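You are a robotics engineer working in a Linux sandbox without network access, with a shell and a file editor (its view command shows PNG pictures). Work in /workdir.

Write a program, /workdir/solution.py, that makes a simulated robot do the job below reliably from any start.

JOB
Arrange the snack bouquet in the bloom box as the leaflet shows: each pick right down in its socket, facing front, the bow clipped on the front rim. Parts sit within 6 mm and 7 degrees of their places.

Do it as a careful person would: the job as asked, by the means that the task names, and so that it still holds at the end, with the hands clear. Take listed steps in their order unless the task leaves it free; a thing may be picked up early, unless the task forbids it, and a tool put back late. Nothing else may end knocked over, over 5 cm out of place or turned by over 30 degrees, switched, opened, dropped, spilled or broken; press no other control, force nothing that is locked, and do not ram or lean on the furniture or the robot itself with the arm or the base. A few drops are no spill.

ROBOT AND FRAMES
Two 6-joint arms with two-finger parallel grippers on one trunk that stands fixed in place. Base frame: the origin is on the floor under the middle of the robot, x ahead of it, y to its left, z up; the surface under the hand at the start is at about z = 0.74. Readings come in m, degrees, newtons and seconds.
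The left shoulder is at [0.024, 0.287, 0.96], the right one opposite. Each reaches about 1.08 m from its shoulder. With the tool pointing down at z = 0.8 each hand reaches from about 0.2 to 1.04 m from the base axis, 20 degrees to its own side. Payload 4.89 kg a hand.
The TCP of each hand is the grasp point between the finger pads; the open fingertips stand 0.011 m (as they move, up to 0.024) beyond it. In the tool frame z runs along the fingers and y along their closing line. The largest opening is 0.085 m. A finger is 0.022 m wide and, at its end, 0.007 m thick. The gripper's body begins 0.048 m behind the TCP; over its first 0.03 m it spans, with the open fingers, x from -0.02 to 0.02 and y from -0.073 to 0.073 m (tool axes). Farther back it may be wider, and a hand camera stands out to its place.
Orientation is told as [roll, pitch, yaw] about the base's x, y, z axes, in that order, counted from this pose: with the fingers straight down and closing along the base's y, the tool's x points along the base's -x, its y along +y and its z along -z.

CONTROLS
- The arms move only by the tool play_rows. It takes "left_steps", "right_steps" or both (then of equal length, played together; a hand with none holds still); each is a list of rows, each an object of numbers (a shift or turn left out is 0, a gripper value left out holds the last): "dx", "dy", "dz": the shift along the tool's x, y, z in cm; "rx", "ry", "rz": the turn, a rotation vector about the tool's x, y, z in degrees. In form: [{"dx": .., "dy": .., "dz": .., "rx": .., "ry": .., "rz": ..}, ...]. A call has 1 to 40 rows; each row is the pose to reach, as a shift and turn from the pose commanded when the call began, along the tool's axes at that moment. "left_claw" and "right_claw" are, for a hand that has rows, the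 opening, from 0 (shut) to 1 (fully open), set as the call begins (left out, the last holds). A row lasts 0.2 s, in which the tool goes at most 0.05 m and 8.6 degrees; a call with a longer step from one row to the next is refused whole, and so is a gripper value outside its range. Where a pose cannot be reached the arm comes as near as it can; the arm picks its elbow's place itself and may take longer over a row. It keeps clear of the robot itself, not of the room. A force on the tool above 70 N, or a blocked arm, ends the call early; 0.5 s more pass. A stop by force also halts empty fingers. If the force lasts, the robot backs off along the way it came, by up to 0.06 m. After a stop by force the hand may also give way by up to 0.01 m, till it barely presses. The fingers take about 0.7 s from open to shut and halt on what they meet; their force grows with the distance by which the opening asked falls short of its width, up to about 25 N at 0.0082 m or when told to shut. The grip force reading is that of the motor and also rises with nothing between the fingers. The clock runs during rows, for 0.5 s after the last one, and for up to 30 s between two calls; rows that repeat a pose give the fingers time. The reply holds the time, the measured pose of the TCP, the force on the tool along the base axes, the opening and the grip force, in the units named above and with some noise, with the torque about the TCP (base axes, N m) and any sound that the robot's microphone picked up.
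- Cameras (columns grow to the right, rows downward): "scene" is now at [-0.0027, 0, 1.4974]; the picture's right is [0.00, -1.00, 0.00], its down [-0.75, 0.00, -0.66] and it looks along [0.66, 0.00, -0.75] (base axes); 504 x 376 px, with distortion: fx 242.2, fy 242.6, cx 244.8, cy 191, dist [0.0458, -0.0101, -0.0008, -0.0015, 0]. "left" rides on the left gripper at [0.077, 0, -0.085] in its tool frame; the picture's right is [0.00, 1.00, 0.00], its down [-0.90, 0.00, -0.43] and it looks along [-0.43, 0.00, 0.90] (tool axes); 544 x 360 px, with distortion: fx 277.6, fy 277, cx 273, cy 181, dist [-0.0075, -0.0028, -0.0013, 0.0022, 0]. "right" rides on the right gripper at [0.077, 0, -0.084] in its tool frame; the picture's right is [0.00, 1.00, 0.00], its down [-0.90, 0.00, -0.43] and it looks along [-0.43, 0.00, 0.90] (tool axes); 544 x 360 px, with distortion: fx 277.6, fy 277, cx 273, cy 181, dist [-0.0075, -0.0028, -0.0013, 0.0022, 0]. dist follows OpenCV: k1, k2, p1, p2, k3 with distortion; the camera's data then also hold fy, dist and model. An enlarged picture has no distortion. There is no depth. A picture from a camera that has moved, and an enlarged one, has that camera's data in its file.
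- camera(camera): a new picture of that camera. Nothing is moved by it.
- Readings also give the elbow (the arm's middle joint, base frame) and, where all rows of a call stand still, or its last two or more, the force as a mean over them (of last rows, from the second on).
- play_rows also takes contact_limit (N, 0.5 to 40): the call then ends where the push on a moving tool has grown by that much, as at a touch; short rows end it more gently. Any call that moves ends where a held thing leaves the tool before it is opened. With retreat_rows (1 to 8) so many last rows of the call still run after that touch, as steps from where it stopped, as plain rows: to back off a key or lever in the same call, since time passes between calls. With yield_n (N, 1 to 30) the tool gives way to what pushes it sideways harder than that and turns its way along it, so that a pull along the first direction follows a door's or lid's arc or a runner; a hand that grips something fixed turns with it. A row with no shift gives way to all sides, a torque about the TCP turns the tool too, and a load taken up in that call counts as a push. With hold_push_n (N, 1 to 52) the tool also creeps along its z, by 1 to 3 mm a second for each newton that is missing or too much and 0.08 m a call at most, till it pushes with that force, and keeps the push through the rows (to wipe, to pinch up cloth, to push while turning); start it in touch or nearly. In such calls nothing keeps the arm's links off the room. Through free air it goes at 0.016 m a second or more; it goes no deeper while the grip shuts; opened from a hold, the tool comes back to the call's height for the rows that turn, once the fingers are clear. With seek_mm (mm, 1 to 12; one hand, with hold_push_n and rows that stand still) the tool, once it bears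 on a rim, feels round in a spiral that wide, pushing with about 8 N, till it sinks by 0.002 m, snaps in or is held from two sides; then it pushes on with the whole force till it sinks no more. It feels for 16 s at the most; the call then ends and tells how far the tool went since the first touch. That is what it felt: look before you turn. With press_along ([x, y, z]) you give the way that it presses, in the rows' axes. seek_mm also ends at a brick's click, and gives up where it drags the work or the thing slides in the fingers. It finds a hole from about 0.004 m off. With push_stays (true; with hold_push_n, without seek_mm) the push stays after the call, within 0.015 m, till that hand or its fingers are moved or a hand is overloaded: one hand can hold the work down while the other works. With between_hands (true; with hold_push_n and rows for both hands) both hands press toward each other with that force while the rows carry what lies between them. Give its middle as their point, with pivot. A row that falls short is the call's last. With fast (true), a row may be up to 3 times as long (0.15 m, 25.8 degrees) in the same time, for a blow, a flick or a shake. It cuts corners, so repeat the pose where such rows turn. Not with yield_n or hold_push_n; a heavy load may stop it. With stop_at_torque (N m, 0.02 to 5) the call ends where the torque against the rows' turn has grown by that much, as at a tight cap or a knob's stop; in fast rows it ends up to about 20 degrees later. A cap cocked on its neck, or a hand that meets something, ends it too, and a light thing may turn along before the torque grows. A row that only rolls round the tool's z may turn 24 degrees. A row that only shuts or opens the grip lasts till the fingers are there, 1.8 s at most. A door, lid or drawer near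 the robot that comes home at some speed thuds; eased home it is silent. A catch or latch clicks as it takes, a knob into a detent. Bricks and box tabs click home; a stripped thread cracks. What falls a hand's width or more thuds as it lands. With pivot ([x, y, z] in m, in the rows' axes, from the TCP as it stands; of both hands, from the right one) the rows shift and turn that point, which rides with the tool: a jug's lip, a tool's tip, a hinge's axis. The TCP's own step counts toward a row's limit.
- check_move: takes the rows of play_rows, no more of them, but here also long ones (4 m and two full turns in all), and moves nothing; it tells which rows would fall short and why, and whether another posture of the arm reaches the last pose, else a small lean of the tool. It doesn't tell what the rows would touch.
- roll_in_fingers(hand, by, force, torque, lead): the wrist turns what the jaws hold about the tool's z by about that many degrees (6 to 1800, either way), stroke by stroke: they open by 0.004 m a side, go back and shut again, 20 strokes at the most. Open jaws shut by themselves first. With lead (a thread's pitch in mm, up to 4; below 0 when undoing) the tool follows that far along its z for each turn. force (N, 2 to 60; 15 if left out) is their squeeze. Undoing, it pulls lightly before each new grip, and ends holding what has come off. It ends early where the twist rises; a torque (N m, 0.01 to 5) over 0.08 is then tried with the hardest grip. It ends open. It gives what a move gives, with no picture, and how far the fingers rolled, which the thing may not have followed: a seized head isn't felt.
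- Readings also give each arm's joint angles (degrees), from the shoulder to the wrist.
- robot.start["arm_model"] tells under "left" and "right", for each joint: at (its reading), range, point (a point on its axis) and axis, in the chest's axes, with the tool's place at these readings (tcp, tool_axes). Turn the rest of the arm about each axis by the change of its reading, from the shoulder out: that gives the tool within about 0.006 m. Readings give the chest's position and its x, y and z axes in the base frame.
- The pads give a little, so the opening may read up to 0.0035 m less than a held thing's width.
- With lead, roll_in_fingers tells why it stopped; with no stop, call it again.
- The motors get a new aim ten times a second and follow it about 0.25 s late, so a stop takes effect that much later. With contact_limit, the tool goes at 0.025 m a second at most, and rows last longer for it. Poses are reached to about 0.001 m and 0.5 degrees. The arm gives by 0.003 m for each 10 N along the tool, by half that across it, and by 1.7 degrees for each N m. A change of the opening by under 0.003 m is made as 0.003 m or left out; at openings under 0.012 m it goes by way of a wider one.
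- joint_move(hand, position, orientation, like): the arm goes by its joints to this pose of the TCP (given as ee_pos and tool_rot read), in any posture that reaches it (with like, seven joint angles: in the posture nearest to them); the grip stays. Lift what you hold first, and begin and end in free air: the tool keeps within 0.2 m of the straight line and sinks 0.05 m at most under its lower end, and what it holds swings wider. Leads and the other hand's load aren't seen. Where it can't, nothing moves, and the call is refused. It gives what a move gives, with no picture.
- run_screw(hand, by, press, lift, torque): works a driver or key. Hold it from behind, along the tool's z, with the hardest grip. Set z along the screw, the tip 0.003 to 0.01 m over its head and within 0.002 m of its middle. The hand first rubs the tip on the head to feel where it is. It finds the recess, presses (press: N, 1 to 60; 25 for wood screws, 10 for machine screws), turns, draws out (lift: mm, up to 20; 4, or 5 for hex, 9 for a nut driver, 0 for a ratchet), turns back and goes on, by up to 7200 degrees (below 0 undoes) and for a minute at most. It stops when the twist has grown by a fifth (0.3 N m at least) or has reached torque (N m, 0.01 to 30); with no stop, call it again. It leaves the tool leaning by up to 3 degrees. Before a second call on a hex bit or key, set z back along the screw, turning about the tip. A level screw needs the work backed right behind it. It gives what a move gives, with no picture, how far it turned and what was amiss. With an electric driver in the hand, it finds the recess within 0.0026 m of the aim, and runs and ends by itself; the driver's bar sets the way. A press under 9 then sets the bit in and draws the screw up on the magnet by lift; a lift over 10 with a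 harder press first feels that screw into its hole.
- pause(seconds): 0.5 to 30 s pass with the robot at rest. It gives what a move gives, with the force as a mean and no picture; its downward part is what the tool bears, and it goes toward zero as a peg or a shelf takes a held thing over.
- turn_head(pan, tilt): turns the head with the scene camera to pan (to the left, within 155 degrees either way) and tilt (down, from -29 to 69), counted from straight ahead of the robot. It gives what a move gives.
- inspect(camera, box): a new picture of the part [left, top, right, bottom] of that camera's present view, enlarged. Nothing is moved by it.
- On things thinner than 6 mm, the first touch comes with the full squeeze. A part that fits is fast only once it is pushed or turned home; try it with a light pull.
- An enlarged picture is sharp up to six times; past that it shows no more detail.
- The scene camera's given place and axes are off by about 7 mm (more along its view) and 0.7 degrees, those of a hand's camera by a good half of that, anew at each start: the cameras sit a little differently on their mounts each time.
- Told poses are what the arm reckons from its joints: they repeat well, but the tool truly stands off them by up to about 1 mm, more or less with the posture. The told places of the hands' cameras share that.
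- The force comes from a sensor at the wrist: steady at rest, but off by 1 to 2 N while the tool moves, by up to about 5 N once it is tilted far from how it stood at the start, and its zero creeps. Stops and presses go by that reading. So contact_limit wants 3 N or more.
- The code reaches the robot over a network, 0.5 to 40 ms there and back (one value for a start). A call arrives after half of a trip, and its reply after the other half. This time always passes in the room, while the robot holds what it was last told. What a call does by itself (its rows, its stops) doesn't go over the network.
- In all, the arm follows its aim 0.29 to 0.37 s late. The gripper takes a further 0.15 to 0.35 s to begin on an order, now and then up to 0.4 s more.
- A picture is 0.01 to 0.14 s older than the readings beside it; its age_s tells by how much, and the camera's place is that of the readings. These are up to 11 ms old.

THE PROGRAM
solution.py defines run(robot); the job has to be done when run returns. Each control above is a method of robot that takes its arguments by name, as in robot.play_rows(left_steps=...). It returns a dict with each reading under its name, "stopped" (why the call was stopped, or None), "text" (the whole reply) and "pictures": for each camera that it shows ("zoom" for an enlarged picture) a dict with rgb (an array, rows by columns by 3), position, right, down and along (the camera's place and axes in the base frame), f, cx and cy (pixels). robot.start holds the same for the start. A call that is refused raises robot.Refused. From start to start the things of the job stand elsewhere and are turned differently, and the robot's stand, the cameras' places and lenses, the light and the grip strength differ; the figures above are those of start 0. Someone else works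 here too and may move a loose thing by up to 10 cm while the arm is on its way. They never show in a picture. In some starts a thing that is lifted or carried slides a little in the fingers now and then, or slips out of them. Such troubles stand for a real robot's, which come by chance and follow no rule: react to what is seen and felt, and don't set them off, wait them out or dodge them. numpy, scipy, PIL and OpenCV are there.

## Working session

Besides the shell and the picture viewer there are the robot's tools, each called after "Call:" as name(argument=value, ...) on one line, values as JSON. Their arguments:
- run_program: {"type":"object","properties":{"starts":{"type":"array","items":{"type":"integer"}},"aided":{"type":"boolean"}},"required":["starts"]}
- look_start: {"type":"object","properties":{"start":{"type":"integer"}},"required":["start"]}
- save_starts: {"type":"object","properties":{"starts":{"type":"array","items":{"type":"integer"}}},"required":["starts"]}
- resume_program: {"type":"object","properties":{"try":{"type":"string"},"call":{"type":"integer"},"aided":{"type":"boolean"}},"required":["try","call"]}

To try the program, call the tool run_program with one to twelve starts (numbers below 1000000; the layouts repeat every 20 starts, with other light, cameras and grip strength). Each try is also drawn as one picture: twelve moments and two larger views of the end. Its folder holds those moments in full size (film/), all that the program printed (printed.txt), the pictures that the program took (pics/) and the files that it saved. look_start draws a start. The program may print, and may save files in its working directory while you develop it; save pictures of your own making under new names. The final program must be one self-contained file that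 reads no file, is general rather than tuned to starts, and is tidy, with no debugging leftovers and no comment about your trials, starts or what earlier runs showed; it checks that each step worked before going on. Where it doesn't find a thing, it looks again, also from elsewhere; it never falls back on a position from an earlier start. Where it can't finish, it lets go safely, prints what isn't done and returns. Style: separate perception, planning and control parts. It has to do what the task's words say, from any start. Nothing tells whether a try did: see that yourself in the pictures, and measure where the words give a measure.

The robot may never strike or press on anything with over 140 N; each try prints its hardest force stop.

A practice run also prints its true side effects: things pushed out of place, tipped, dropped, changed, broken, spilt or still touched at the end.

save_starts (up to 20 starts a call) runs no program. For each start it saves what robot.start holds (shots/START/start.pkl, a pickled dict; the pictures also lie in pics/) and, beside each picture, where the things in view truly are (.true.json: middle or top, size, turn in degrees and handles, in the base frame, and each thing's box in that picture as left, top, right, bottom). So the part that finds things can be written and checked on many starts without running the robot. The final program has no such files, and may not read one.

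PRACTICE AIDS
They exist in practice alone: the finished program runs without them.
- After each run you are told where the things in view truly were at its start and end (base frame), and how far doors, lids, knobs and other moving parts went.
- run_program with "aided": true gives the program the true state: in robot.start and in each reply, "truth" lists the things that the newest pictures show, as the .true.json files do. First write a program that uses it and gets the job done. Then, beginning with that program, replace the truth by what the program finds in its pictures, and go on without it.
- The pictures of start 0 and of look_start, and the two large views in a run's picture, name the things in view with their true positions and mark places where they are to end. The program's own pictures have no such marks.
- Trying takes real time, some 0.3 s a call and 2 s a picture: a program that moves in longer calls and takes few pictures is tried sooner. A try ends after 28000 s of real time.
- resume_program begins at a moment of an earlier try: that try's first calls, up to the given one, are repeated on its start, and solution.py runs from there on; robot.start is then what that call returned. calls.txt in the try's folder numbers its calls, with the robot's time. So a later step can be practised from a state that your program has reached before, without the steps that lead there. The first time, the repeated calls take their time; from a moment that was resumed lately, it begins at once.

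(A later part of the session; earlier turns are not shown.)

```bash
cd /workdir && wc -l src/*.py && cat src/00*.py src/10_geometry.py src/20_models.py 2>/dev/null
```

```text
  171 src/10_geometry.py
  219 src/20_models.py
  368 src/30_perception.py
  302 src/40_planning.py
  619 src/50_control.py
 1679 total
"""Arrange the snack bouquet in the bloom box, in the order that the leaflet gives.

The file has five parts: geometry, models, perception, planning and control.
Lengths are in metres, angles in degrees and poses are 4 x 4 matrices, unless said otherwise.
"""
import contextlib
import copy
import itertools
from dataclasses import dataclass

import cv2
import numpy as np
from scipy.sparse.csgraph import dijkstra
from scipy.spatial.transform import Rotation

MM = 0.001

# ======================================================================================
# Geometry
# ======================================================================================

CORNERS = np.array(list(itertools.product((-1, 1), repeat=3)), float)


def pose(position=(0, 0, 0), axes=np.eye(3)):
    T = np.eye(4)
    T[:3, :3], T[:3, 3] = axes, position
    return T


def shift(x=0.0, y=0.0, z=0.0):
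    return pose((x, y, z))


def twist(v):
    """Pose(s) from a shift and a rotation vector in radians."""
    v = np.asarray(v, float)
    T = np.tile(np.eye(4), v.shape[:-1] + (1, 1))
    T[..., :3, :3] = Rotation.from_rotvec(v[..., 3:].reshape(-1, 3)).as_matrix().reshape(v.shape[:-1] + (3, 3))
    T[..., :3, 3] = v[..., :3]
    return T


def turn(axis, angle):
    """Pose(s) turned about the x, y or z axis."""
    return twist(np.multiply.outer(np.radians(angle), np.eye(6)[3 + "xyz".index(axis)]))


def untwist(T):
    return np.concatenate([T[..., :3, 3], Rotation.from_matrix(T[..., :3, :3]).as_rotvec()], -1)


def inv(T):
    return np.linalg.inv(T)


def apply(T, points):
    return np.asarray(points, float) @ np.swapaxes(T[..., :3, :3], -1, -2) + (
        T[:3, 3] if T.ndim == 2 else T[..., None, :3, 3])


def unit(v):
    return v / np.maximum(np.linalg.norm(v, axis=-1, keepdims=True), 1e-12)


def apart(A, B):
    """Distance and angle between two poses."""
    d = untwist(inv(A) @ B)
    return np.linalg.norm(d[..., :3], axis=-1), np.degrees(np.linalg.norm(d[..., 3:], axis=-1))


def between(A, B, step=0.01, angle=3.0):
    """Poses on the straight way from A (left out) to B."""
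    length, swing = apart(A, B)
    n = int(np.ceil(max(length / step, swing / angle, 1)))
    return A @ twist(untwist(inv(A) @ B) * np.linspace(1 / n, 1, n)[:, None])


class Solids:
    """Cuboids, each with a pose, half sizes and the name of its colour."""

    def __init__(self, poses=(), halves=(), colours=()):
        self.poses = np.asarray(poses, float).reshape(-1, 4, 4)
        self.halves = np.asarray(halves, float).reshape(-1, 3)
        self.colours = np.asarray(colours, dtype="U8")

    def __len__(self):
        return len(self.halves)

    def __add__(self, other):
        return Solids(np.concatenate([self.poses, other.poses]), np.concatenate([self.halves, other.halves]),
                      np.concatenate([self.colours, other.colours]))

    def __getitem__(self, index):
        return Solids(self.poses[index], self.halves[index], self.colours[index])

    def at(self, T):
        return Solids(T @ self.poses, self.halves, self.colours)

    def only(self, *colours):
        return self[np.isin(self.colours, colours)]

    def grown(self, by):
        return Solids(self.poses, self.halves + by, self.colours)

    def blank(self):
        return Solids(self.poses, self.halves, [""] * len(self))

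    def corners(self):
        return apply(self.poses, CORNERS * self.halves[:, None]).reshape(-1, 3)

    def distance(self, points):
        """Distance from each point to the nearest cuboid."""
        nearest = np.full(len(points), np.inf)
        for T, half in zip(self.poses, self.halves):
            beyond = np.maximum(np.abs((points - T[:3, 3]) @ T[:3, :3]) - half, 0)
            nearest = np.minimum(nearest, np.linalg.norm(beyond, axis=1))
        return nearest

    def hits(self, origin, ends):
        """Where each ray first enters each cuboid, as a share of the way to its end (inf if it misses)."""
        axes = self.poses[:, :3, :3]
        start = np.einsum("ni,nij->nj", origin - self.poses[:, :3, 3], axes)[:, None]
        way = (ends - origin) @ axes
        way[np.abs(way) < 1e-12] = 1e-12
        a, b = (-self.halves[:, None] - start) / way, (self.halves[:, None] - start) / way
        enter, leave = np.minimum(a, b).max(2), np.maximum(a, b).min(2)
        return np.where((enter < leave) & (enter > 0), enter, np.inf)

    def hide(self, origin, points):
        return (self.hits(origin, points) < 1).any(0)


def join(parts):
    return sum(parts, Solids())


def block(x, y, z, colour=""):
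    """A cuboid from its spans in millimetres; a single number spans that far to both sides."""
    spans = np.array([sorted(s) if np.ndim(s) else (-s, s) for s in (x, y, z)], float) * MM
    return Solids(pose(spans.mean(1)), (spans[:, 1] - spans[:, 0]) / 2, [colour])


def disc(radius, y, z, colour):
    """An octagon about the y axis, at the height z (millimetres)."""
    return join(block(radius, y, 0.414 * radius, colour).at(shift(z=z * MM) @ turn("y", a))
                for a in (0, 45, 90, 135))


def gaps(poses, halves, fixed, limit):
    """Least gap, up to limit, from moving cuboids (states x cuboids) to fixed ones, for each state.

    Thick moving cuboids are an arm's links, and count as rounded.
    """
    least = np.full(len(poses), float(limit))
    radius = np.where(halves.min(1) > 0.035, halves.min(1), 0)
    reach = np.einsum("smij,mj->smi", np.abs(poses[..., :3, :3]), halves) + limit
    low, high = poses[..., :3, 3] - reach, poses[..., :3, 3] + reach
    size = np.einsum("nij,nj->ni", np.abs(fixed.poses[:, :3, :3]), fixed.halves)
    fixed_low, fixed_high = fixed.poses[:, :3, 3] - size, fixed.poses[:, :3, 3] + size
    m, n = np.nonzero(((low.min(0)[:, None] < fixed_high) & (high.max(0)[:, None] > fixed_low)).all(2))
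    s, k = np.nonzero(((low[:, m] < fixed_high[n]) & (high[:, m] > fixed_low[n])).all(2))
    if len(s):
        A, B = poses[s, m[k]], fixed.poses[n[k]]
        a, b = np.swapaxes(A[:, :3, :3], 1, 2), np.swapaxes(B[:, :3, :3], 1, 2)
        axes = np.concatenate([a, b, unit(np.cross(a[:, :, None], b[:, None]).reshape(-1, 9, 3))], 1)
        spread = (np.abs(axes @ A[:, :3, :3]) @ (halves - radius[:, None])[m[k], :, None] + radius[m[k], None, None]
                  + np.abs(axes @ B[:, :3, :3]) @ fixed.halves[n[k], :, None])
        gap = (np.abs(axes @ (A - B)[:, :3, 3:]) - spread)[..., 0]
        np.minimum.at(least, s, np.where(axes.any(2), gap, -np.inf).max(1))
    return least


# ======================================================================================
# Models: the things of the job and the robot (their figures are in millimetres)
# ======================================================================================

TABLE = 0.74


def spots(x, y, z):
    return np.array(list(itertools.product(np.atleast_1d(x), np.atleast_1d(y), np.atleast_1d(z))), float) * MM


def ring(x, y, z):
    """Points round a level rectangle."""
    along = np.linspace(-0.8, 0.8, 5)
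    return np.concatenate([spots(x * along, (-y, y), z), spots((-x, x), y * along, z)])


@dataclass(frozen=True, eq=False)
class Model:
    name: str
    solids: Solids
    pattern: list      # of (colour, whether it is wanted there, points)


@dataclass(frozen=True, eq=False)
class Part(Model):
    face: str          # colour of the head's front
    head: np.ndarray   # points in the head
    foot: np.ndarray   # points in what goes into the seat
    sign: tuple        # a colour and points that show whether the part is at a place
    hold: np.ndarray   # the point that comes between the pads
    thickness: float   # in the grip
    opening: float     # of the fingers on their way to it
    way_in: tuple      # poses in the seat's frame: well clear of it, just over it, and halfway in


@dataclass(frozen=True, eq=False)
class Pick(Part):
    """A pick's origin is its tip; z runs to its head and its front looks along -y."""
    colour: str        # of the stick
    bare: float        # length of the stick below the head
    lying: tuple       # patterns: face up, face down


def make_pick(name, colour, body, head, colours, bare, stick, hold, thickness, opening):
    solids = block(3.5, 1.2, (0, 2), colour) + block(4, 1.5, (2, stick), colour) + body
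    shaft = np.linspace(4, bare - 4, 6)
    pattern = [(colour, True, spots((-1.5, 1.5), 0, shaft)), (colour, False, spots((-8, 8), 0, shaft)),
               (colour, False, spots((-2, 2), 0, (-5, -8, -11)))]
    behind = spots(0, 0, np.linspace(bare + 4, stick - 3, 6))
    lying = tuple(pattern + [(colour, down, behind), (colours[down], True, head)] for down in (False, True))
    sign = colour, spots((-4.5, 4.5), (-2, 2), np.linspace(31, bare - 2, 5))
    return Pick(name, solids, pattern, colours[0], head, spots(0, 0, np.linspace(0, bare, 8)), sign,
                np.array([0, *hold]) * MM, thickness * MM, opening * MM, (shift(z=0.05), shift(z=0.037), shift(z=0.014)),
                colour, bare * MM, lying)


def make_daisy(name, petals):
    face = spots((-12, 12), -9, (62, 70, 78))
    return make_pick(name, "stem", disc(21, (-14.5, -1.5), 70, ""), np.vstack([face, spots((-5, 5), -9, 84)]),
                     (petals, petals), 49, 73, (-4, 73), 7, 30)


PINK_DAISY, WHITE_DAISY = make_daisy("pink daisy", "petal"), make_daisy("white daisy", "plain")
OWL = make_pick("owl", "stick", block(17.5, (-2.5, -1.5), (50, 144)), spots((-9, 9), -2, (65, 90, 115, 130)),
                ("any", "plain"), 50, 105, (-2, 127), 1, 24)
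GREETING = make_pick("greeting", "stick", disc(29.5, (-2.5, -1.5), 103, ""), spots((-16, 16), -2, (90, 103, 116)),
                     ("blue", "plain"), 73, 115, (-0.5, 117), 4, 22)
COCONUT = make_pick("coconut", "stick", block(19, (-12.5, -1.5), (57, 162)),
                    spots((-13, 13), -7, np.linspace(66, 154, 6)), ("wrapper", "wrapper"), 57, 128, (-5.5, 137), 14, 28)
WAFER = make_pick("wafer", "stick", block(32, (-12.5, -1.5), (68, 185)), spots((-25, 25), -7, (80, 105, 150, 172)),
                  ("yellow", "yellow"), 68, 145, (-7, 172), 11, 28)
MONEY = make_pick("money", "stick", block(32.5, (-2.5, -1.5), (84, 236)), spots((-20, 20), -2, (100, 140, 180, 220)),
                  ("note", "plain"), 84, 198, (-2, 217), 1, 32)

# The bow's origin lies in its clip's slot, where the rim ends up.
LOOPS = spots((-20, -8, 0, 8, 20), -10, (-17, -11))
BOW = Part("bow", block(9, (-3.5, -1.8), (-26, 0), "clip") + block(9, (1.8, 3.7), (-16, 0), "clip")
           + block(9, (-3.5, 3.7), (0, 2.2), "clip")
           + join(block(5, (-14, -5.3), (0, length)).at(shift(z=-17 * MM) @ turn("y", side * angle))
                  for angle, length in ((27, 20), (72, 28), (108, 26)) for side in (-1, 1)),
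           [("clip", True, LOOPS), ("clip", True, spots((-7, 7), (-2.6, 2.7), (-13, -6, 1))),
            ("clip", False, spots((-7, 7), 8, (4, 8))), ("clip", False, spots((-36, 36), -10, (-20, -10)))], "clip", LOOPS,
           spots((-8, 8), (-2, 3), (-16, -8, 0)), ("clip", LOOPS), np.array([0, -4, -19]) * MM, 55 * MM, 72 * MM,
           (shift(0, -0.02, 0.021), shift(0, 0.0007, 0.02), shift(0, 0.0007, 0.004)))


def socket_at(x, row, lean):
    return shift(x * MM, (26 * row - 39) * MM, 37.7 * MM) @ turn("y", np.sign(x) * lean)


# The leaflet's steps: which pick goes where in the box, whose front looks along -y.
LEAFLET = [
    [(PINK_DAISY, socket_at(-58, 0, 20)), (WHITE_DAISY, socket_at(-20, 0, 6)),
     (WHITE_DAISY, socket_at(20, 0, 6)), (PINK_DAISY, socket_at(58, 0, 20))],
    [(OWL, socket_at(-45, 1, 16)), (GREETING, socket_at(0, 1, 0)), (OWL, socket_at(45, 1, 16))],
    [(WAFER, socket_at(-24, 2, 9)), (WAFER, socket_at(24, 2, 9)),
     (COCONUT, socket_at(-66, 2, 24)), (COCONUT, socket_at(66, 2, 24))],
    [(MONEY, socket_at(-46, 3, 18)), (MONEY, socket_at(0, 3, 0)), (MONEY, socket_at(46, 3, 18))],
    [(BOW, shift(0, -54.5 * MM, 68 * MM))],
]
SOCKETS = [seat for step in LEAFLET[:-1] for _, seat in step]
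BOX = Model(
    "bloom box",
    join(block(95, (53 * s, 56 * s), (36, 68), "box") + block((92 * s, 95 * s), 53, (36, 68), "box") for s in (-1, 1))
    + block(95, 56, (1, 35.9), "box") + block(95.3, 56.3, (0, 9)) + block(92, 53, (35, 36))
    + join(block(6.35, 3.7, (-4, 27.8), "socket").at(seat) for seat in SOCKETS),
    [("box", True, ring(93.5, 54.5, 60)), ("box", False, ring(70, 35, 66)), ("box", False, ring(112, 73, 0)),
     ("holder", True, np.concatenate([apply(seat, spots(0, 0, (16, 24))) for seat in SOCKETS]))])


def make_rack(name, columns):
    """A rack, and what stands in it from front to back in its left and right column."""
    places = [(kind, shift(x * MM, (60 * row - 90) * MM, (60.5 if kind is BOW else 16) * MM))
              for x, column in zip((-48, 48), columns) for row, kind in enumerate(column)]
    sockets = [seat for kind, seat in places if kind is not BOW]
    solids = block(84.2, 111.3, (0, 14), "wood") + join(block(6.3, 3.7, (-3, 18.5), "holder").at(s) for s in sockets)
    solids += join(block(15, 1.5, (-44, 0)).at(seat) for kind, seat in places if kind is BOW)
    pattern = [("wood", True, np.concatenate([ring(75, 102, 14), spots((-20, 20), (-60, 0, 60), 14)])),
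               ("wood", False, ring(97, 124, 7)),
               ("wood", False, np.concatenate([apply(seat, spots(0, 0, (4, 14))) for seat in sockets]))]
    return Model(name, solids, pattern), places


RACKS = [make_rack("flower rack", [(BOW, WHITE_DAISY, PINK_DAISY, OWL), (PINK_DAISY, WHITE_DAISY, GREETING, OWL)]),
         make_rack("snack rack", [(COCONUT, WAFER, MONEY, MONEY), (COCONUT, WAFER, MONEY)])]

FULL_GAP = 0.085
DOWN = turn("y", 180)
CAMERA = shift(0.0775, 0, -0.085) @ turn("y", -25.6) @ turn("z", 90)


def fingertip(gap):
    """How far the fingertips stand beyond the TCP."""
    return (np.sqrt(57.15 ** 2 - (gap / MM / 2 - 5) ** 2) - 32) * MM


def link(start, end, width, thickness):
    """A bar between two points of the tool's y-z plane."""
    dy, dz = np.subtract(end, start)
    bar = block(width, thickness, (0, np.hypot(dy, dz) + thickness))
    return bar.at(shift(0, start[0] * MM, start[1] * MM) @ turn("x", np.degrees(np.arctan2(-dy, dz))))


def gripper(gap):
    pad, tip = gap / MM / 2, fingertip(gap) / MM
    knuckle = np.interp(pad, (0, 15, 42.5), (56, 61, 65)), np.interp(pad, (0, 15, 42.5), (-62, -69, -85))
    finger = (block(11, (pad, pad + 7), (tip - 8, tip)) + block(11, (pad, pad + 11), (tip - 22, tip - 8))
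              + block(12, (pad, pad + 15), (tip - 48, tip - 22)) + link(knuckle, (pad + 22, tip - 46), 14, 7)
              + link((12.7, -77), (pad + 7.7, tip - 46), 19.5, 6) + link((31, -88), knuckle, 14, 8))
    return (finger + finger.at(turn("z", 180)) + block(20, 44, (-101, -48)) + block(42, 42, (-304, -76))
            + block((-55, -30), 18, (-121, -84)) + block((66, 100), 15, (-116, -82)) + block((37, 70), 8, (-130, -100)))


class Arm:
    """The kinematics of one arm."""
    UPPER, LOWER, INSET, WRIST, HAND = 0.425, 0.392, 0.134, 0.1, 0.242
    LOW, HIGH = np.array([-120, -45, 14, -50, 20, -171]), np.array([120, 105, 156, 215, 160, 171])

    def __init__(self, side):
        self.sign = 1 if side == "left" else -1
        self.base = shift(0.06, 0.42 * self.sign, 0.96)
        inward = -self.sign
        self.links = (block(62, (70 * inward, 205 * inward), (-62, 487)) + block(42, (-35 * inward, 49 * inward), (-50, 434))
                      + block(42, (-56 * inward, 168 * inward), 42) + block((-52, 152), 42, 42))

    def frames(self, q):
        """Poses of the four links and of the tool."""
        q, g = np.moveaxis(q, -1, 0), self.sign
        upper = self.base @ turn("z", -g * q[0]) @ turn("y", q[1])
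        lower = upper @ shift(z=self.UPPER) @ turn("y", q[2])
        first = lower @ shift(z=self.LOWER) @ turn("y", -q[3])
        second = first @ shift(y=-g * self.INSET)
        tool = second @ shift(self.WRIST) @ turn("x", g * (q[4] - 90)) @ turn("z", g * q[5]) @ DOWN @ shift(z=self.HAND)
        return np.stack([upper, lower, first, second, tool], -3)

    def tool(self, q):
        return self.frames(q)[..., -1, :, :]

    def joints(self, T):
        """Joint angles for tool poses, elbow up; nan where they are out of reach."""
        g, x, z = self.sign, T[..., :3, 0], T[..., :3, 2]
        wrist = T[..., :3, 3] - self.HAND * z - self.base[:3, 3]
        with np.errstate(invalid="ignore"):
            heading = (np.arctan2(wrist[..., 1], wrist[..., 0])
                       + g * np.arcsin(self.INSET / np.hypot(wrist[..., 0], wrist[..., 1])))
            c, s = np.cos(heading), np.sin(heading)
            pitch = np.arctan2(-z[..., 0] * c - z[..., 1] * s, -z[..., 2])
            w = np.stack([np.cos(pitch) * c, np.cos(pitch) * s, -np.sin(pitch)], -1)
            wrist = wrist - self.WRIST * w
            u, v = wrist[..., 0] * c + wrist[..., 1] * s, wrist[..., 2]
            elbow = np.arccos((u * u + v * v - self.UPPER ** 2 - self.LOWER ** 2) / (2 * self.UPPER * self.LOWER))
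            shoulder = np.arctan2(u, v) - np.arctan2(self.LOWER * np.sin(elbow), self.UPPER + self.LOWER * np.cos(elbow))
            sway = np.arccos(g * (z[..., 0] * s - z[..., 1] * c))
            roll = np.arctan2(g * (x * np.cross(z, w)).sum(-1), -(x * w).sum(-1))
        return np.degrees(np.stack([-g * heading, shoulder, elbow, shoulder + elbow - pitch, sway, roll], -1))

    def allows(self, q):
        return ((q >= self.LOW) & (q <= self.HIGH)).all(-1)


class Thing:
    """A model at its place: on the table, or riding on a carrier (a rack, the box or a hand)."""

    def __init__(self, model, local, carrier=None):
        self.model, self.local, self.carrier = model, local, carrier
        self.misses = 0  # of its seat

    @property
    def pose(self):
        return self.local if self.carrier is None else self.carrier.pose @ self.local

    def solids(self):
        return self.model.solids.at(self.pose)

    def pass_to(self, carrier):
        self.local, self.carrier = self.pose if carrier is None else inv(carrier.pose) @ self.pose, carrier
```

```bash
cd /workdir && cat src/40_planning.py
```

```text
# ======================================================================================
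# Planning
# ======================================================================================

UP = np.array([0, 0, 1.0])
TABLETOP = block((0, 1500), 1500, (640, 740))
TRUNK = block((-250, 130), 330, (700, 1100)) + block((-120, 70), 110, (1100, 1600))
LIFT = 0.048
LEVERS = np.radians([0.8, 0.8, 0.7, 0.5, 0.5, 0.15])  # about how far a degree of each joint moves things


class Trouble(Exception):
    """A step could not be done as planned."""


class World:
    """All that is known of the table."""

    def __init__(self, hands):
        self.hands, self.box, self.racks, self.parts = hands, None, [], []
        self.clutter = block((450, 1500), 1500, (740, 1010))
        self.bare = []      # places on the table
        self.missing = []   # (kind, where it was last)

    def other(self, hand):
        return self.hands[hand is self.hands[0]]

    def load(self, carrier):
        return [part for part in self.parts if part.carrier is carrier]

    def racked(self, kind):
        return [part for part in self.parts if part.model is kind and part.carrier in self.racks]

    def lying(self, kind):
        return [part for part in self.load(None) if part.model is kind]

    def waiting(self, kind):
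        return [part for part in self.parts if part.model is kind and part.carrier is not self.box]

    def cargo(self, carrier):
        """Solids of a carrier's load, in its own frame."""
        return join(part.model.solids.at(part.local) for part in self.load(carrier))

    def things(self, *without):
        """Solids of the things and arms, but for those named and what these carry."""
        things = [thing for thing in [self.box] + self.racks + self.parts if thing and thing.carrier not in without]
        return join(each.solids() for each in things + self.hands if each not in without)

    def mover(self, hand, gap, *without, load=Solids(), more=Solids()):
        fixed = self.things(hand, *without) + self.clutter + TABLETOP + TRUNK + more
        return Mover(hand.arm, gripper(gap) + load, fixed)

    def carrier(self, hand, *without):
        """The mover for a hand as it is, with what it holds."""
        return self.mover(hand, hand.gap, *without, load=self.cargo(hand))


class Mover:
    """An arm with its tool among solids that stand still."""

    def __init__(self, arm, tool, fixed):
        self.arm, self.fixed = arm, fixed
        self.body = arm.links[1:] + tool
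        self.frame = np.minimum(np.arange(1, len(self.body) + 1), 4)

    def room(self, q, limit):
        poses = self.arm.frames(q)[:, self.frame] @ self.body.poses
        return np.concatenate([gaps(part, self.body.halves, self.fixed, limit)
                               for part in np.array_split(poses, 1 + len(poses) // 40)])

    def strain(self, tools, least, ample=0.02):
        """How awkward each series of tool poses is; inf if out of reach, or with less room than the least."""
        q = self.arm.joints(tools)
        fine = self.arm.allows(q).all(1)
        cost = np.full(len(tools), np.inf)
        if fine.any():
            q, tools = q[fine], tools[fine]
            room = self.room(q.reshape(-1, 6), ample).reshape(q.shape[:2]).min(1)
            awkward = 2 * (1 + tools[..., 2, 2]) + ramp(q[..., 2], 40, 14) ** 2 + ramp(np.abs(q[..., 5]), 150, 170) / 2
            cost[fine] = np.where(room < least, np.inf, 3 * (1 - room / ample) ** 2 + awkward.max(1))
        return cost

    def stopovers(self, start, goal, count):
        """Postures to try between two tool poses: next to either of them, and anywhere between."""
        tools = []
        for T in (start, goal):
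            ways = np.vstack([np.zeros(3), T[:3, 0], -T[:3, 0], T[:3, 1], -T[:3, 1], (-1, 0, 0)]) * (1, 1, 0)
            tools += [pose(way * far + UP * high) @ T for way in ways for far in (0.05, 0.12) for high in (0.02, 0.1, 0.2)]
            tools += [T @ shift(z=-back) for back in (0.04, 0.1)] + [pose(UP * 0.28) @ T]
        q = self.arm.joints(np.array([start, goal]))
        blends = self.arm.tool(q[0] + RANDOM.uniform(-0.1, 1.1, (count, 6)) * (q[1] - q[0]))
        blends[:, :3, 3] += RANDOM.uniform((-0.2, -0.15, -0.03), (0.04, 0.15, 0.28), (count, 3))
        q = self.arm.joints(np.concatenate([tools, blends]))
        return q[self.arm.allows(q)]

    def route(self, start, goal, slope, count, trail):
        """Postures from one tool pose to another. The room asked for grows with the distance from both."""
        ends = np.array([start, goal])
        nodes = self.arm.joints(ends)
        if not np.isfinite(nodes).all():
            return None
        spare = self.room(nodes, 0.03)
        if spare[1] < -0.004:
            return None

        def clear(q):
            far = np.linalg.norm(self.arm.tool(q)[:, None, :3, 3] - ends[:, :3, 3], axis=2)
            return self.room(q, 0.03) > np.minimum(spare + slope * far, 0.012 + 0.12 * slope).min(1) - 0.002

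        def passable(a, b):
            count = int(np.linalg.norm((b - a) * LEVERS) / 0.008) + 2
            return all(clear(np.linspace(a, b, n)).all() for n in (8, count))

        if passable(*nodes):
            return nodes
        more = np.unique(np.vstack([self.stopovers(start, goal, count), *trail]), axis=0)
        nodes = np.vstack([nodes, more[clear(more)]])
        cost, proven = np.linalg.norm((nodes[:, None] - nodes) * LEVERS, axis=2) ** 1.2 + 0.06, set()
        for _ in range(4 * count):
            length, before = dijkstra(cost, indices=1, return_predecessors=True)
            if np.isinf(length[0]):
                break
            path = [0]
            while path[-1] != 1:
                path.append(before[path[-1]])
            for a, b in zip(path, path[1:]):
                if (a, b) not in proven and not passable(nodes[a], nodes[b]):
                    cost[a, b] = cost[b, a] = np.inf
                    break
                proven.add((a, b))
            else:
                return nodes[path]
        return None


def plan_route(world, hand, tool, efforts):
    """Postures that take the hand to a pose with as much room as can be had, or None."""
    mover = world.carrier(hand)
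    routes = (mover.route(hand.pose, tool, slope, count, hand.trail[-12:]) for slope, count in efforts)
    return next((route for route in routes if route is not None), None)


def backed_off(tools, up, distance):
    """Tool poses drawn back from a part: as nearly along up as the pads can slide."""
    closing = tools[..., :3, 1]
    away = tools.copy()
    away[..., :3, 3] += distance * unit(up - (closing @ up)[..., None] * closing)
    return away


def sights(target, headings, tilts, distances):
    """Tool poses whose camera has the target in the part of its picture that the fingers leave free."""
    aim = np.radians(17)
    aims = CAMERA[:3, 3] + np.outer(distances, (-np.sin(aim), 0, np.cos(aim)))
    turns = turn("z", headings)[:, None] @ turn("y", np.degrees(aim) - np.array(tilts)) @ DOWN
    return (pose(target) @ turns[:, :, None] @ placed(-aims)).reshape(-1, 4, 4)


def viewpoints(mover, points, screen, count, tilts, distances, axis=UP, first=None):
    """Tool poses from which the camera sees the points past the screen, from different sides of the axis."""
    tools = sights(points.mean(0), np.arange(0, 360, 15), tilts, distances)
    cost = mover.strain(tools[:, None], 0.02, 0.04) / 2
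    eyes = (tools @ CAMERA)[:, :3, 3]
    for k in np.flatnonzero(np.isfinite(cost)):
        hidden = screen.hide(eyes[k], points).mean()
        cost[k] += 6 * hidden if hidden < 0.8 else np.inf
    sides, chosen = unit(np.cross(eyes - points.mean(0), axis)), []
    while len(chosen) < count and np.isfinite(cost.min()):
        k = np.argmin(cost + (0 if chosen or first is None else 30 * (sides @ first) ** 2))
        chosen.append(tools[k])
        alike = sides @ sides[k]
        cost += np.where(alike > 0.9, np.inf, 3 * alike ** 2 if count < 3 else 1.5 * alike)
    return sorted(chosen, key=lambda T: mover.arm.joints(T)[5])


def above(world, hand, tool, thing):
    """The tool pose raised, as far as the arm allows, until the hand and its load are over a thing and its load."""
    lowest = (gripper(hand.gap) + world.cargo(hand)).at(tool).corners()[:, 2].min()
    highest = (thing.model.solids + world.cargo(thing)).at(thing.pose).corners()[:, 2].max()
    tools = placed(np.outer(np.linspace(max(highest + 0.02 - lowest, 0), 0, 8), UP), tool[None])
    return tools[np.isfinite(world.carrier(hand, world.other(hand)).strain(tools[:, None], 0.005)).argmax()]


def top_grips(kind):
    """Tool poses in a part's frame that take it from above, and how little each is liked."""
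    if kind is BOW:  # across its loops, with the fingers in front of the box's wall
        options = [(turn("y", roll) @ turn("x", lean) @ shift(y=-0.011) @ turn("z", 90), (lean / 45) ** 2 + abs(roll) / 9)
                   for lean in range(0, 57, 7) for roll in range(-18, 19, 6)]
    else:
        options = [(turn("y", lean) @ shift(z=-0.0125), (lean / 36) ** 2) for lean in range(-36, 37, 12)]
    grips = [pose(kind.hold) @ T @ turn("z", side) @ DOWN @ shift(z=-fingertip(kind.thickness))
             for T, _ in options for side in (0, 180)]
    return np.array(grips), np.repeat([cost for _, cost in options], 2)


def strain_at(world, hand, part, place, grips):
    """The strain of taking the part up from a place, or of setting it there, with each grip."""
    mover = world.mover(hand, part.model.opening, part, world.other(hand))
    tools = np.stack([backed_off(place @ grips, place[:3, 2], d) for d in np.linspace(0, LIFT, 5)], 1)
    return mover.strain(tools, 0.001, 0.012)


def plan_fetch(world, part, seat):
    """The cost, the hand and the grip that take a part from its rack to its seat in the box."""
    grips, dislike = top_grips(part.model)
    costs = np.array([dislike + strain_at(world, hand, part, part.pose, grips)
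                      + strain_at(world, hand, part, world.box.pose @ seat, grips)
                      + 2 * np.linalg.norm((hand.arm.base - part.pose)[:2, 3]) for hand in world.hands])
    side, k = np.unravel_index(costs.argmin(), costs.shape)
    return costs.min(), world.hands[side], grips[k]


def gauge_views(world, hand, kind, tool, place):
    """Two poses from which the other hand's camera sees a part at a place, held by the hand at the tool pose."""
    helper, holder = world.other(hand), hand.solids(tool)
    mover = world.mover(helper, helper.gap, hand, more=holder + kind.solids.at(place))
    return viewpoints(mover, apply(place, kind.foot), holder + kind.solids.only("").at(place), 2, (45, 60),
                      (0.23, 0.27), place[:3, 2], place[:3, 0] if kind is BOW else None)


def plan_station(world, hand, part, goal):
    """A tool pose over bare table, on the way to the goal, where the other hand can look at the held part."""
    points = np.concatenate([world.bare + UP * height for height in (0.09, 0.17)])
    places = placed(points, turn("z", np.arange(0, 360, 30)))
    tools = places @ inv(part.local)
    detour = sum(np.linalg.norm((hand.arm.joints(tools) - hand.arm.joints(T)) * LEVERS, axis=1) for T in (hand.pose, goal))
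    rank = np.repeat(np.tile(np.arange(len(world.bare)), 2), 12)
    cost = (world.carrier(hand, world.other(hand)).strain(tools[:, None], 0.025, 0.05) + np.nan_to_num(detour)
            + 0.1 * rank + 5 * places[:, 2, 3])
    for k in np.argsort(cost)[:40]:
        if np.isfinite(cost[k]) and len(gauge_views(world, hand, part.model, tools[k], places[k])) == 2:
            return tools[k]
    raise Trouble(f"no room to look at the {part.model.name} in the hand")


def plan_pinch(world, hand, part):
    """Ways to pinch a lying pick from above by its stick or its packet: (cost, grip, width, opening), the best first."""
    kind, up = part.model, np.sign(part.pose[2, 1])
    holds = [(0.008, 0.0, np.arange(0.014, kind.bare - 0.0105, 0.006), (0.006, 0.004, 0.002), 1.0)]
    if kind.thickness > 0.01:
        holds.append((2 * kind.solids.halves[-1, 0], -0.007, kind.bare + np.array([0.02, 0.034]), (0.005, 0.002), 0.0))
    facing = pose(axes=np.array([[0, up, 0], [0, 0, -up], [-1, 0, 0]]))
    ground = (TABLETOP + join(rack.solids().only("wood") for rack in world.racks)).at(shift(z=-0.0035))  # is felt for
    rest = world.things(hand, world.other(hand), part) + world.clutter
    rest, ways = rest[rest.colours != "wood"], []
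    for (width, y, heights, depths, base), spare in itertools.product(holds, (0.014, 0.008)):
        options = list(itertools.product(heights, depths, (0, -15, 15, -30, 30), (0, 180)))
        grips = np.array([shift(0, y - up * depth, z) @ facing @ turn("y", lean) @ turn("z", side)
                          @ shift(z=-fingertip(width)) for z, depth, lean, side in options])
        tools = np.stack([backed_off(part.pose @ grips, UP, d) for d in (0, 0.01, 0.025, LIFT)], 1)
        cost = (Mover(hand.arm, gripper(width + spare), rest).strain(tools, 0.0005, 0.008)
                + [base + abs(lean) / 30 + 0.002 / depth + 10 * abs(z - 0.03) + 0.008 / spare for z, depth, lean, _ in options])
        cost[np.isinf(Mover(hand.arm, gripper(width), ground).strain(tools[:, :1], 0.0003))] = np.inf
        ways += [(c, grip, width, width + spare) for c, grip in zip(cost, grips) if np.isfinite(c)]
    return sorted(ways, key=lambda way: way[0])


def plan_taking(world, giver, kind, tool, place, grips, costs):
    """The cost and the grip with which the other hand takes a pick that the giver holds at a place."""
    taking = world.mover(world.other(giver), kind.opening, giver, more=giver.solids(tool, 0.03))
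    tools = np.stack([backed_off(place @ grips, place[:3, 2], d) for d in (0, LIFT / 2, LIFT)], 1)
    total = costs + taking.strain(tools, 0.004, 0.02)
    return total.min(), grips[total.argmin()]


def plan_meeting(world, giver, kind, pinch, grips, costs):
    """Where the giver offers a pinched pick to the other hand: the cost and the pick's pose."""
    taker, best = world.other(giver), (np.inf, None)
    turns = turn("z", np.arange(0, 360, 30))[:, None] @ turn("x", np.array([-60, -45, -30, 30, 45, 60])) @ pose(-kind.hold)
    places = placed(np.concatenate([world.bare[:4] + UP * height for height in (0.17, 0.25)]), turns.reshape(-1, 4, 4))
    giving = world.mover(giver, 0.01, taker, load=kind.solids.at(inv(pinch)))
    offer = giving.strain((places @ pinch)[:, None], 0.025, 0.05) + 5 * (places[:, 2, 3] - TABLE)
    lean = 2 * (1 - places[:, 2, 2]) - 1.5 * places[:, 1, 2] * taker.arm.sign
    for k in np.argsort(offer + lean)[:16]:
        if np.isfinite(offer[k]):
            cost = offer[k] + plan_taking(world, giver, kind, places[k] @ pinch, places[k], grips, costs)[0]
            if cost < best[0] and len(gauge_views(world, giver, kind, places[k] @ pinch, places[k])) == 2:
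                best = cost, places[k]
    return best


def box_grips(world, hand, part, seat):
    """The grips from above, and the cost of setting the part in its seat with each."""
    grips, dislike = top_grips(part.model)
    return grips, dislike + strain_at(world, hand, part, world.box.pose @ seat, grips)


def plan_rescue(world, part, seat):
    """For a lying pick: the hand that pinches it for the other one, its grip, the width gripped and the opening."""
    plans = []
    for giver in world.hands:
        grips, costs = box_grips(world, world.other(giver), part, seat)
        for cost, pinch, *gaps_used in plan_pinch(world, giver, part)[:6] if np.isfinite(costs).any() else []:
            meeting = plan_meeting(world, giver, part.model, pinch, grips, costs)[0]
            if np.isfinite(meeting):
                plans.append((cost + meeting, giver, pinch, *gaps_used))
                break
    if not plans:
        raise Trouble(f"no way to pick up the {part.model.name} where it lies")
    return min(plans, key=lambda plan: plan[0])[1:]
```

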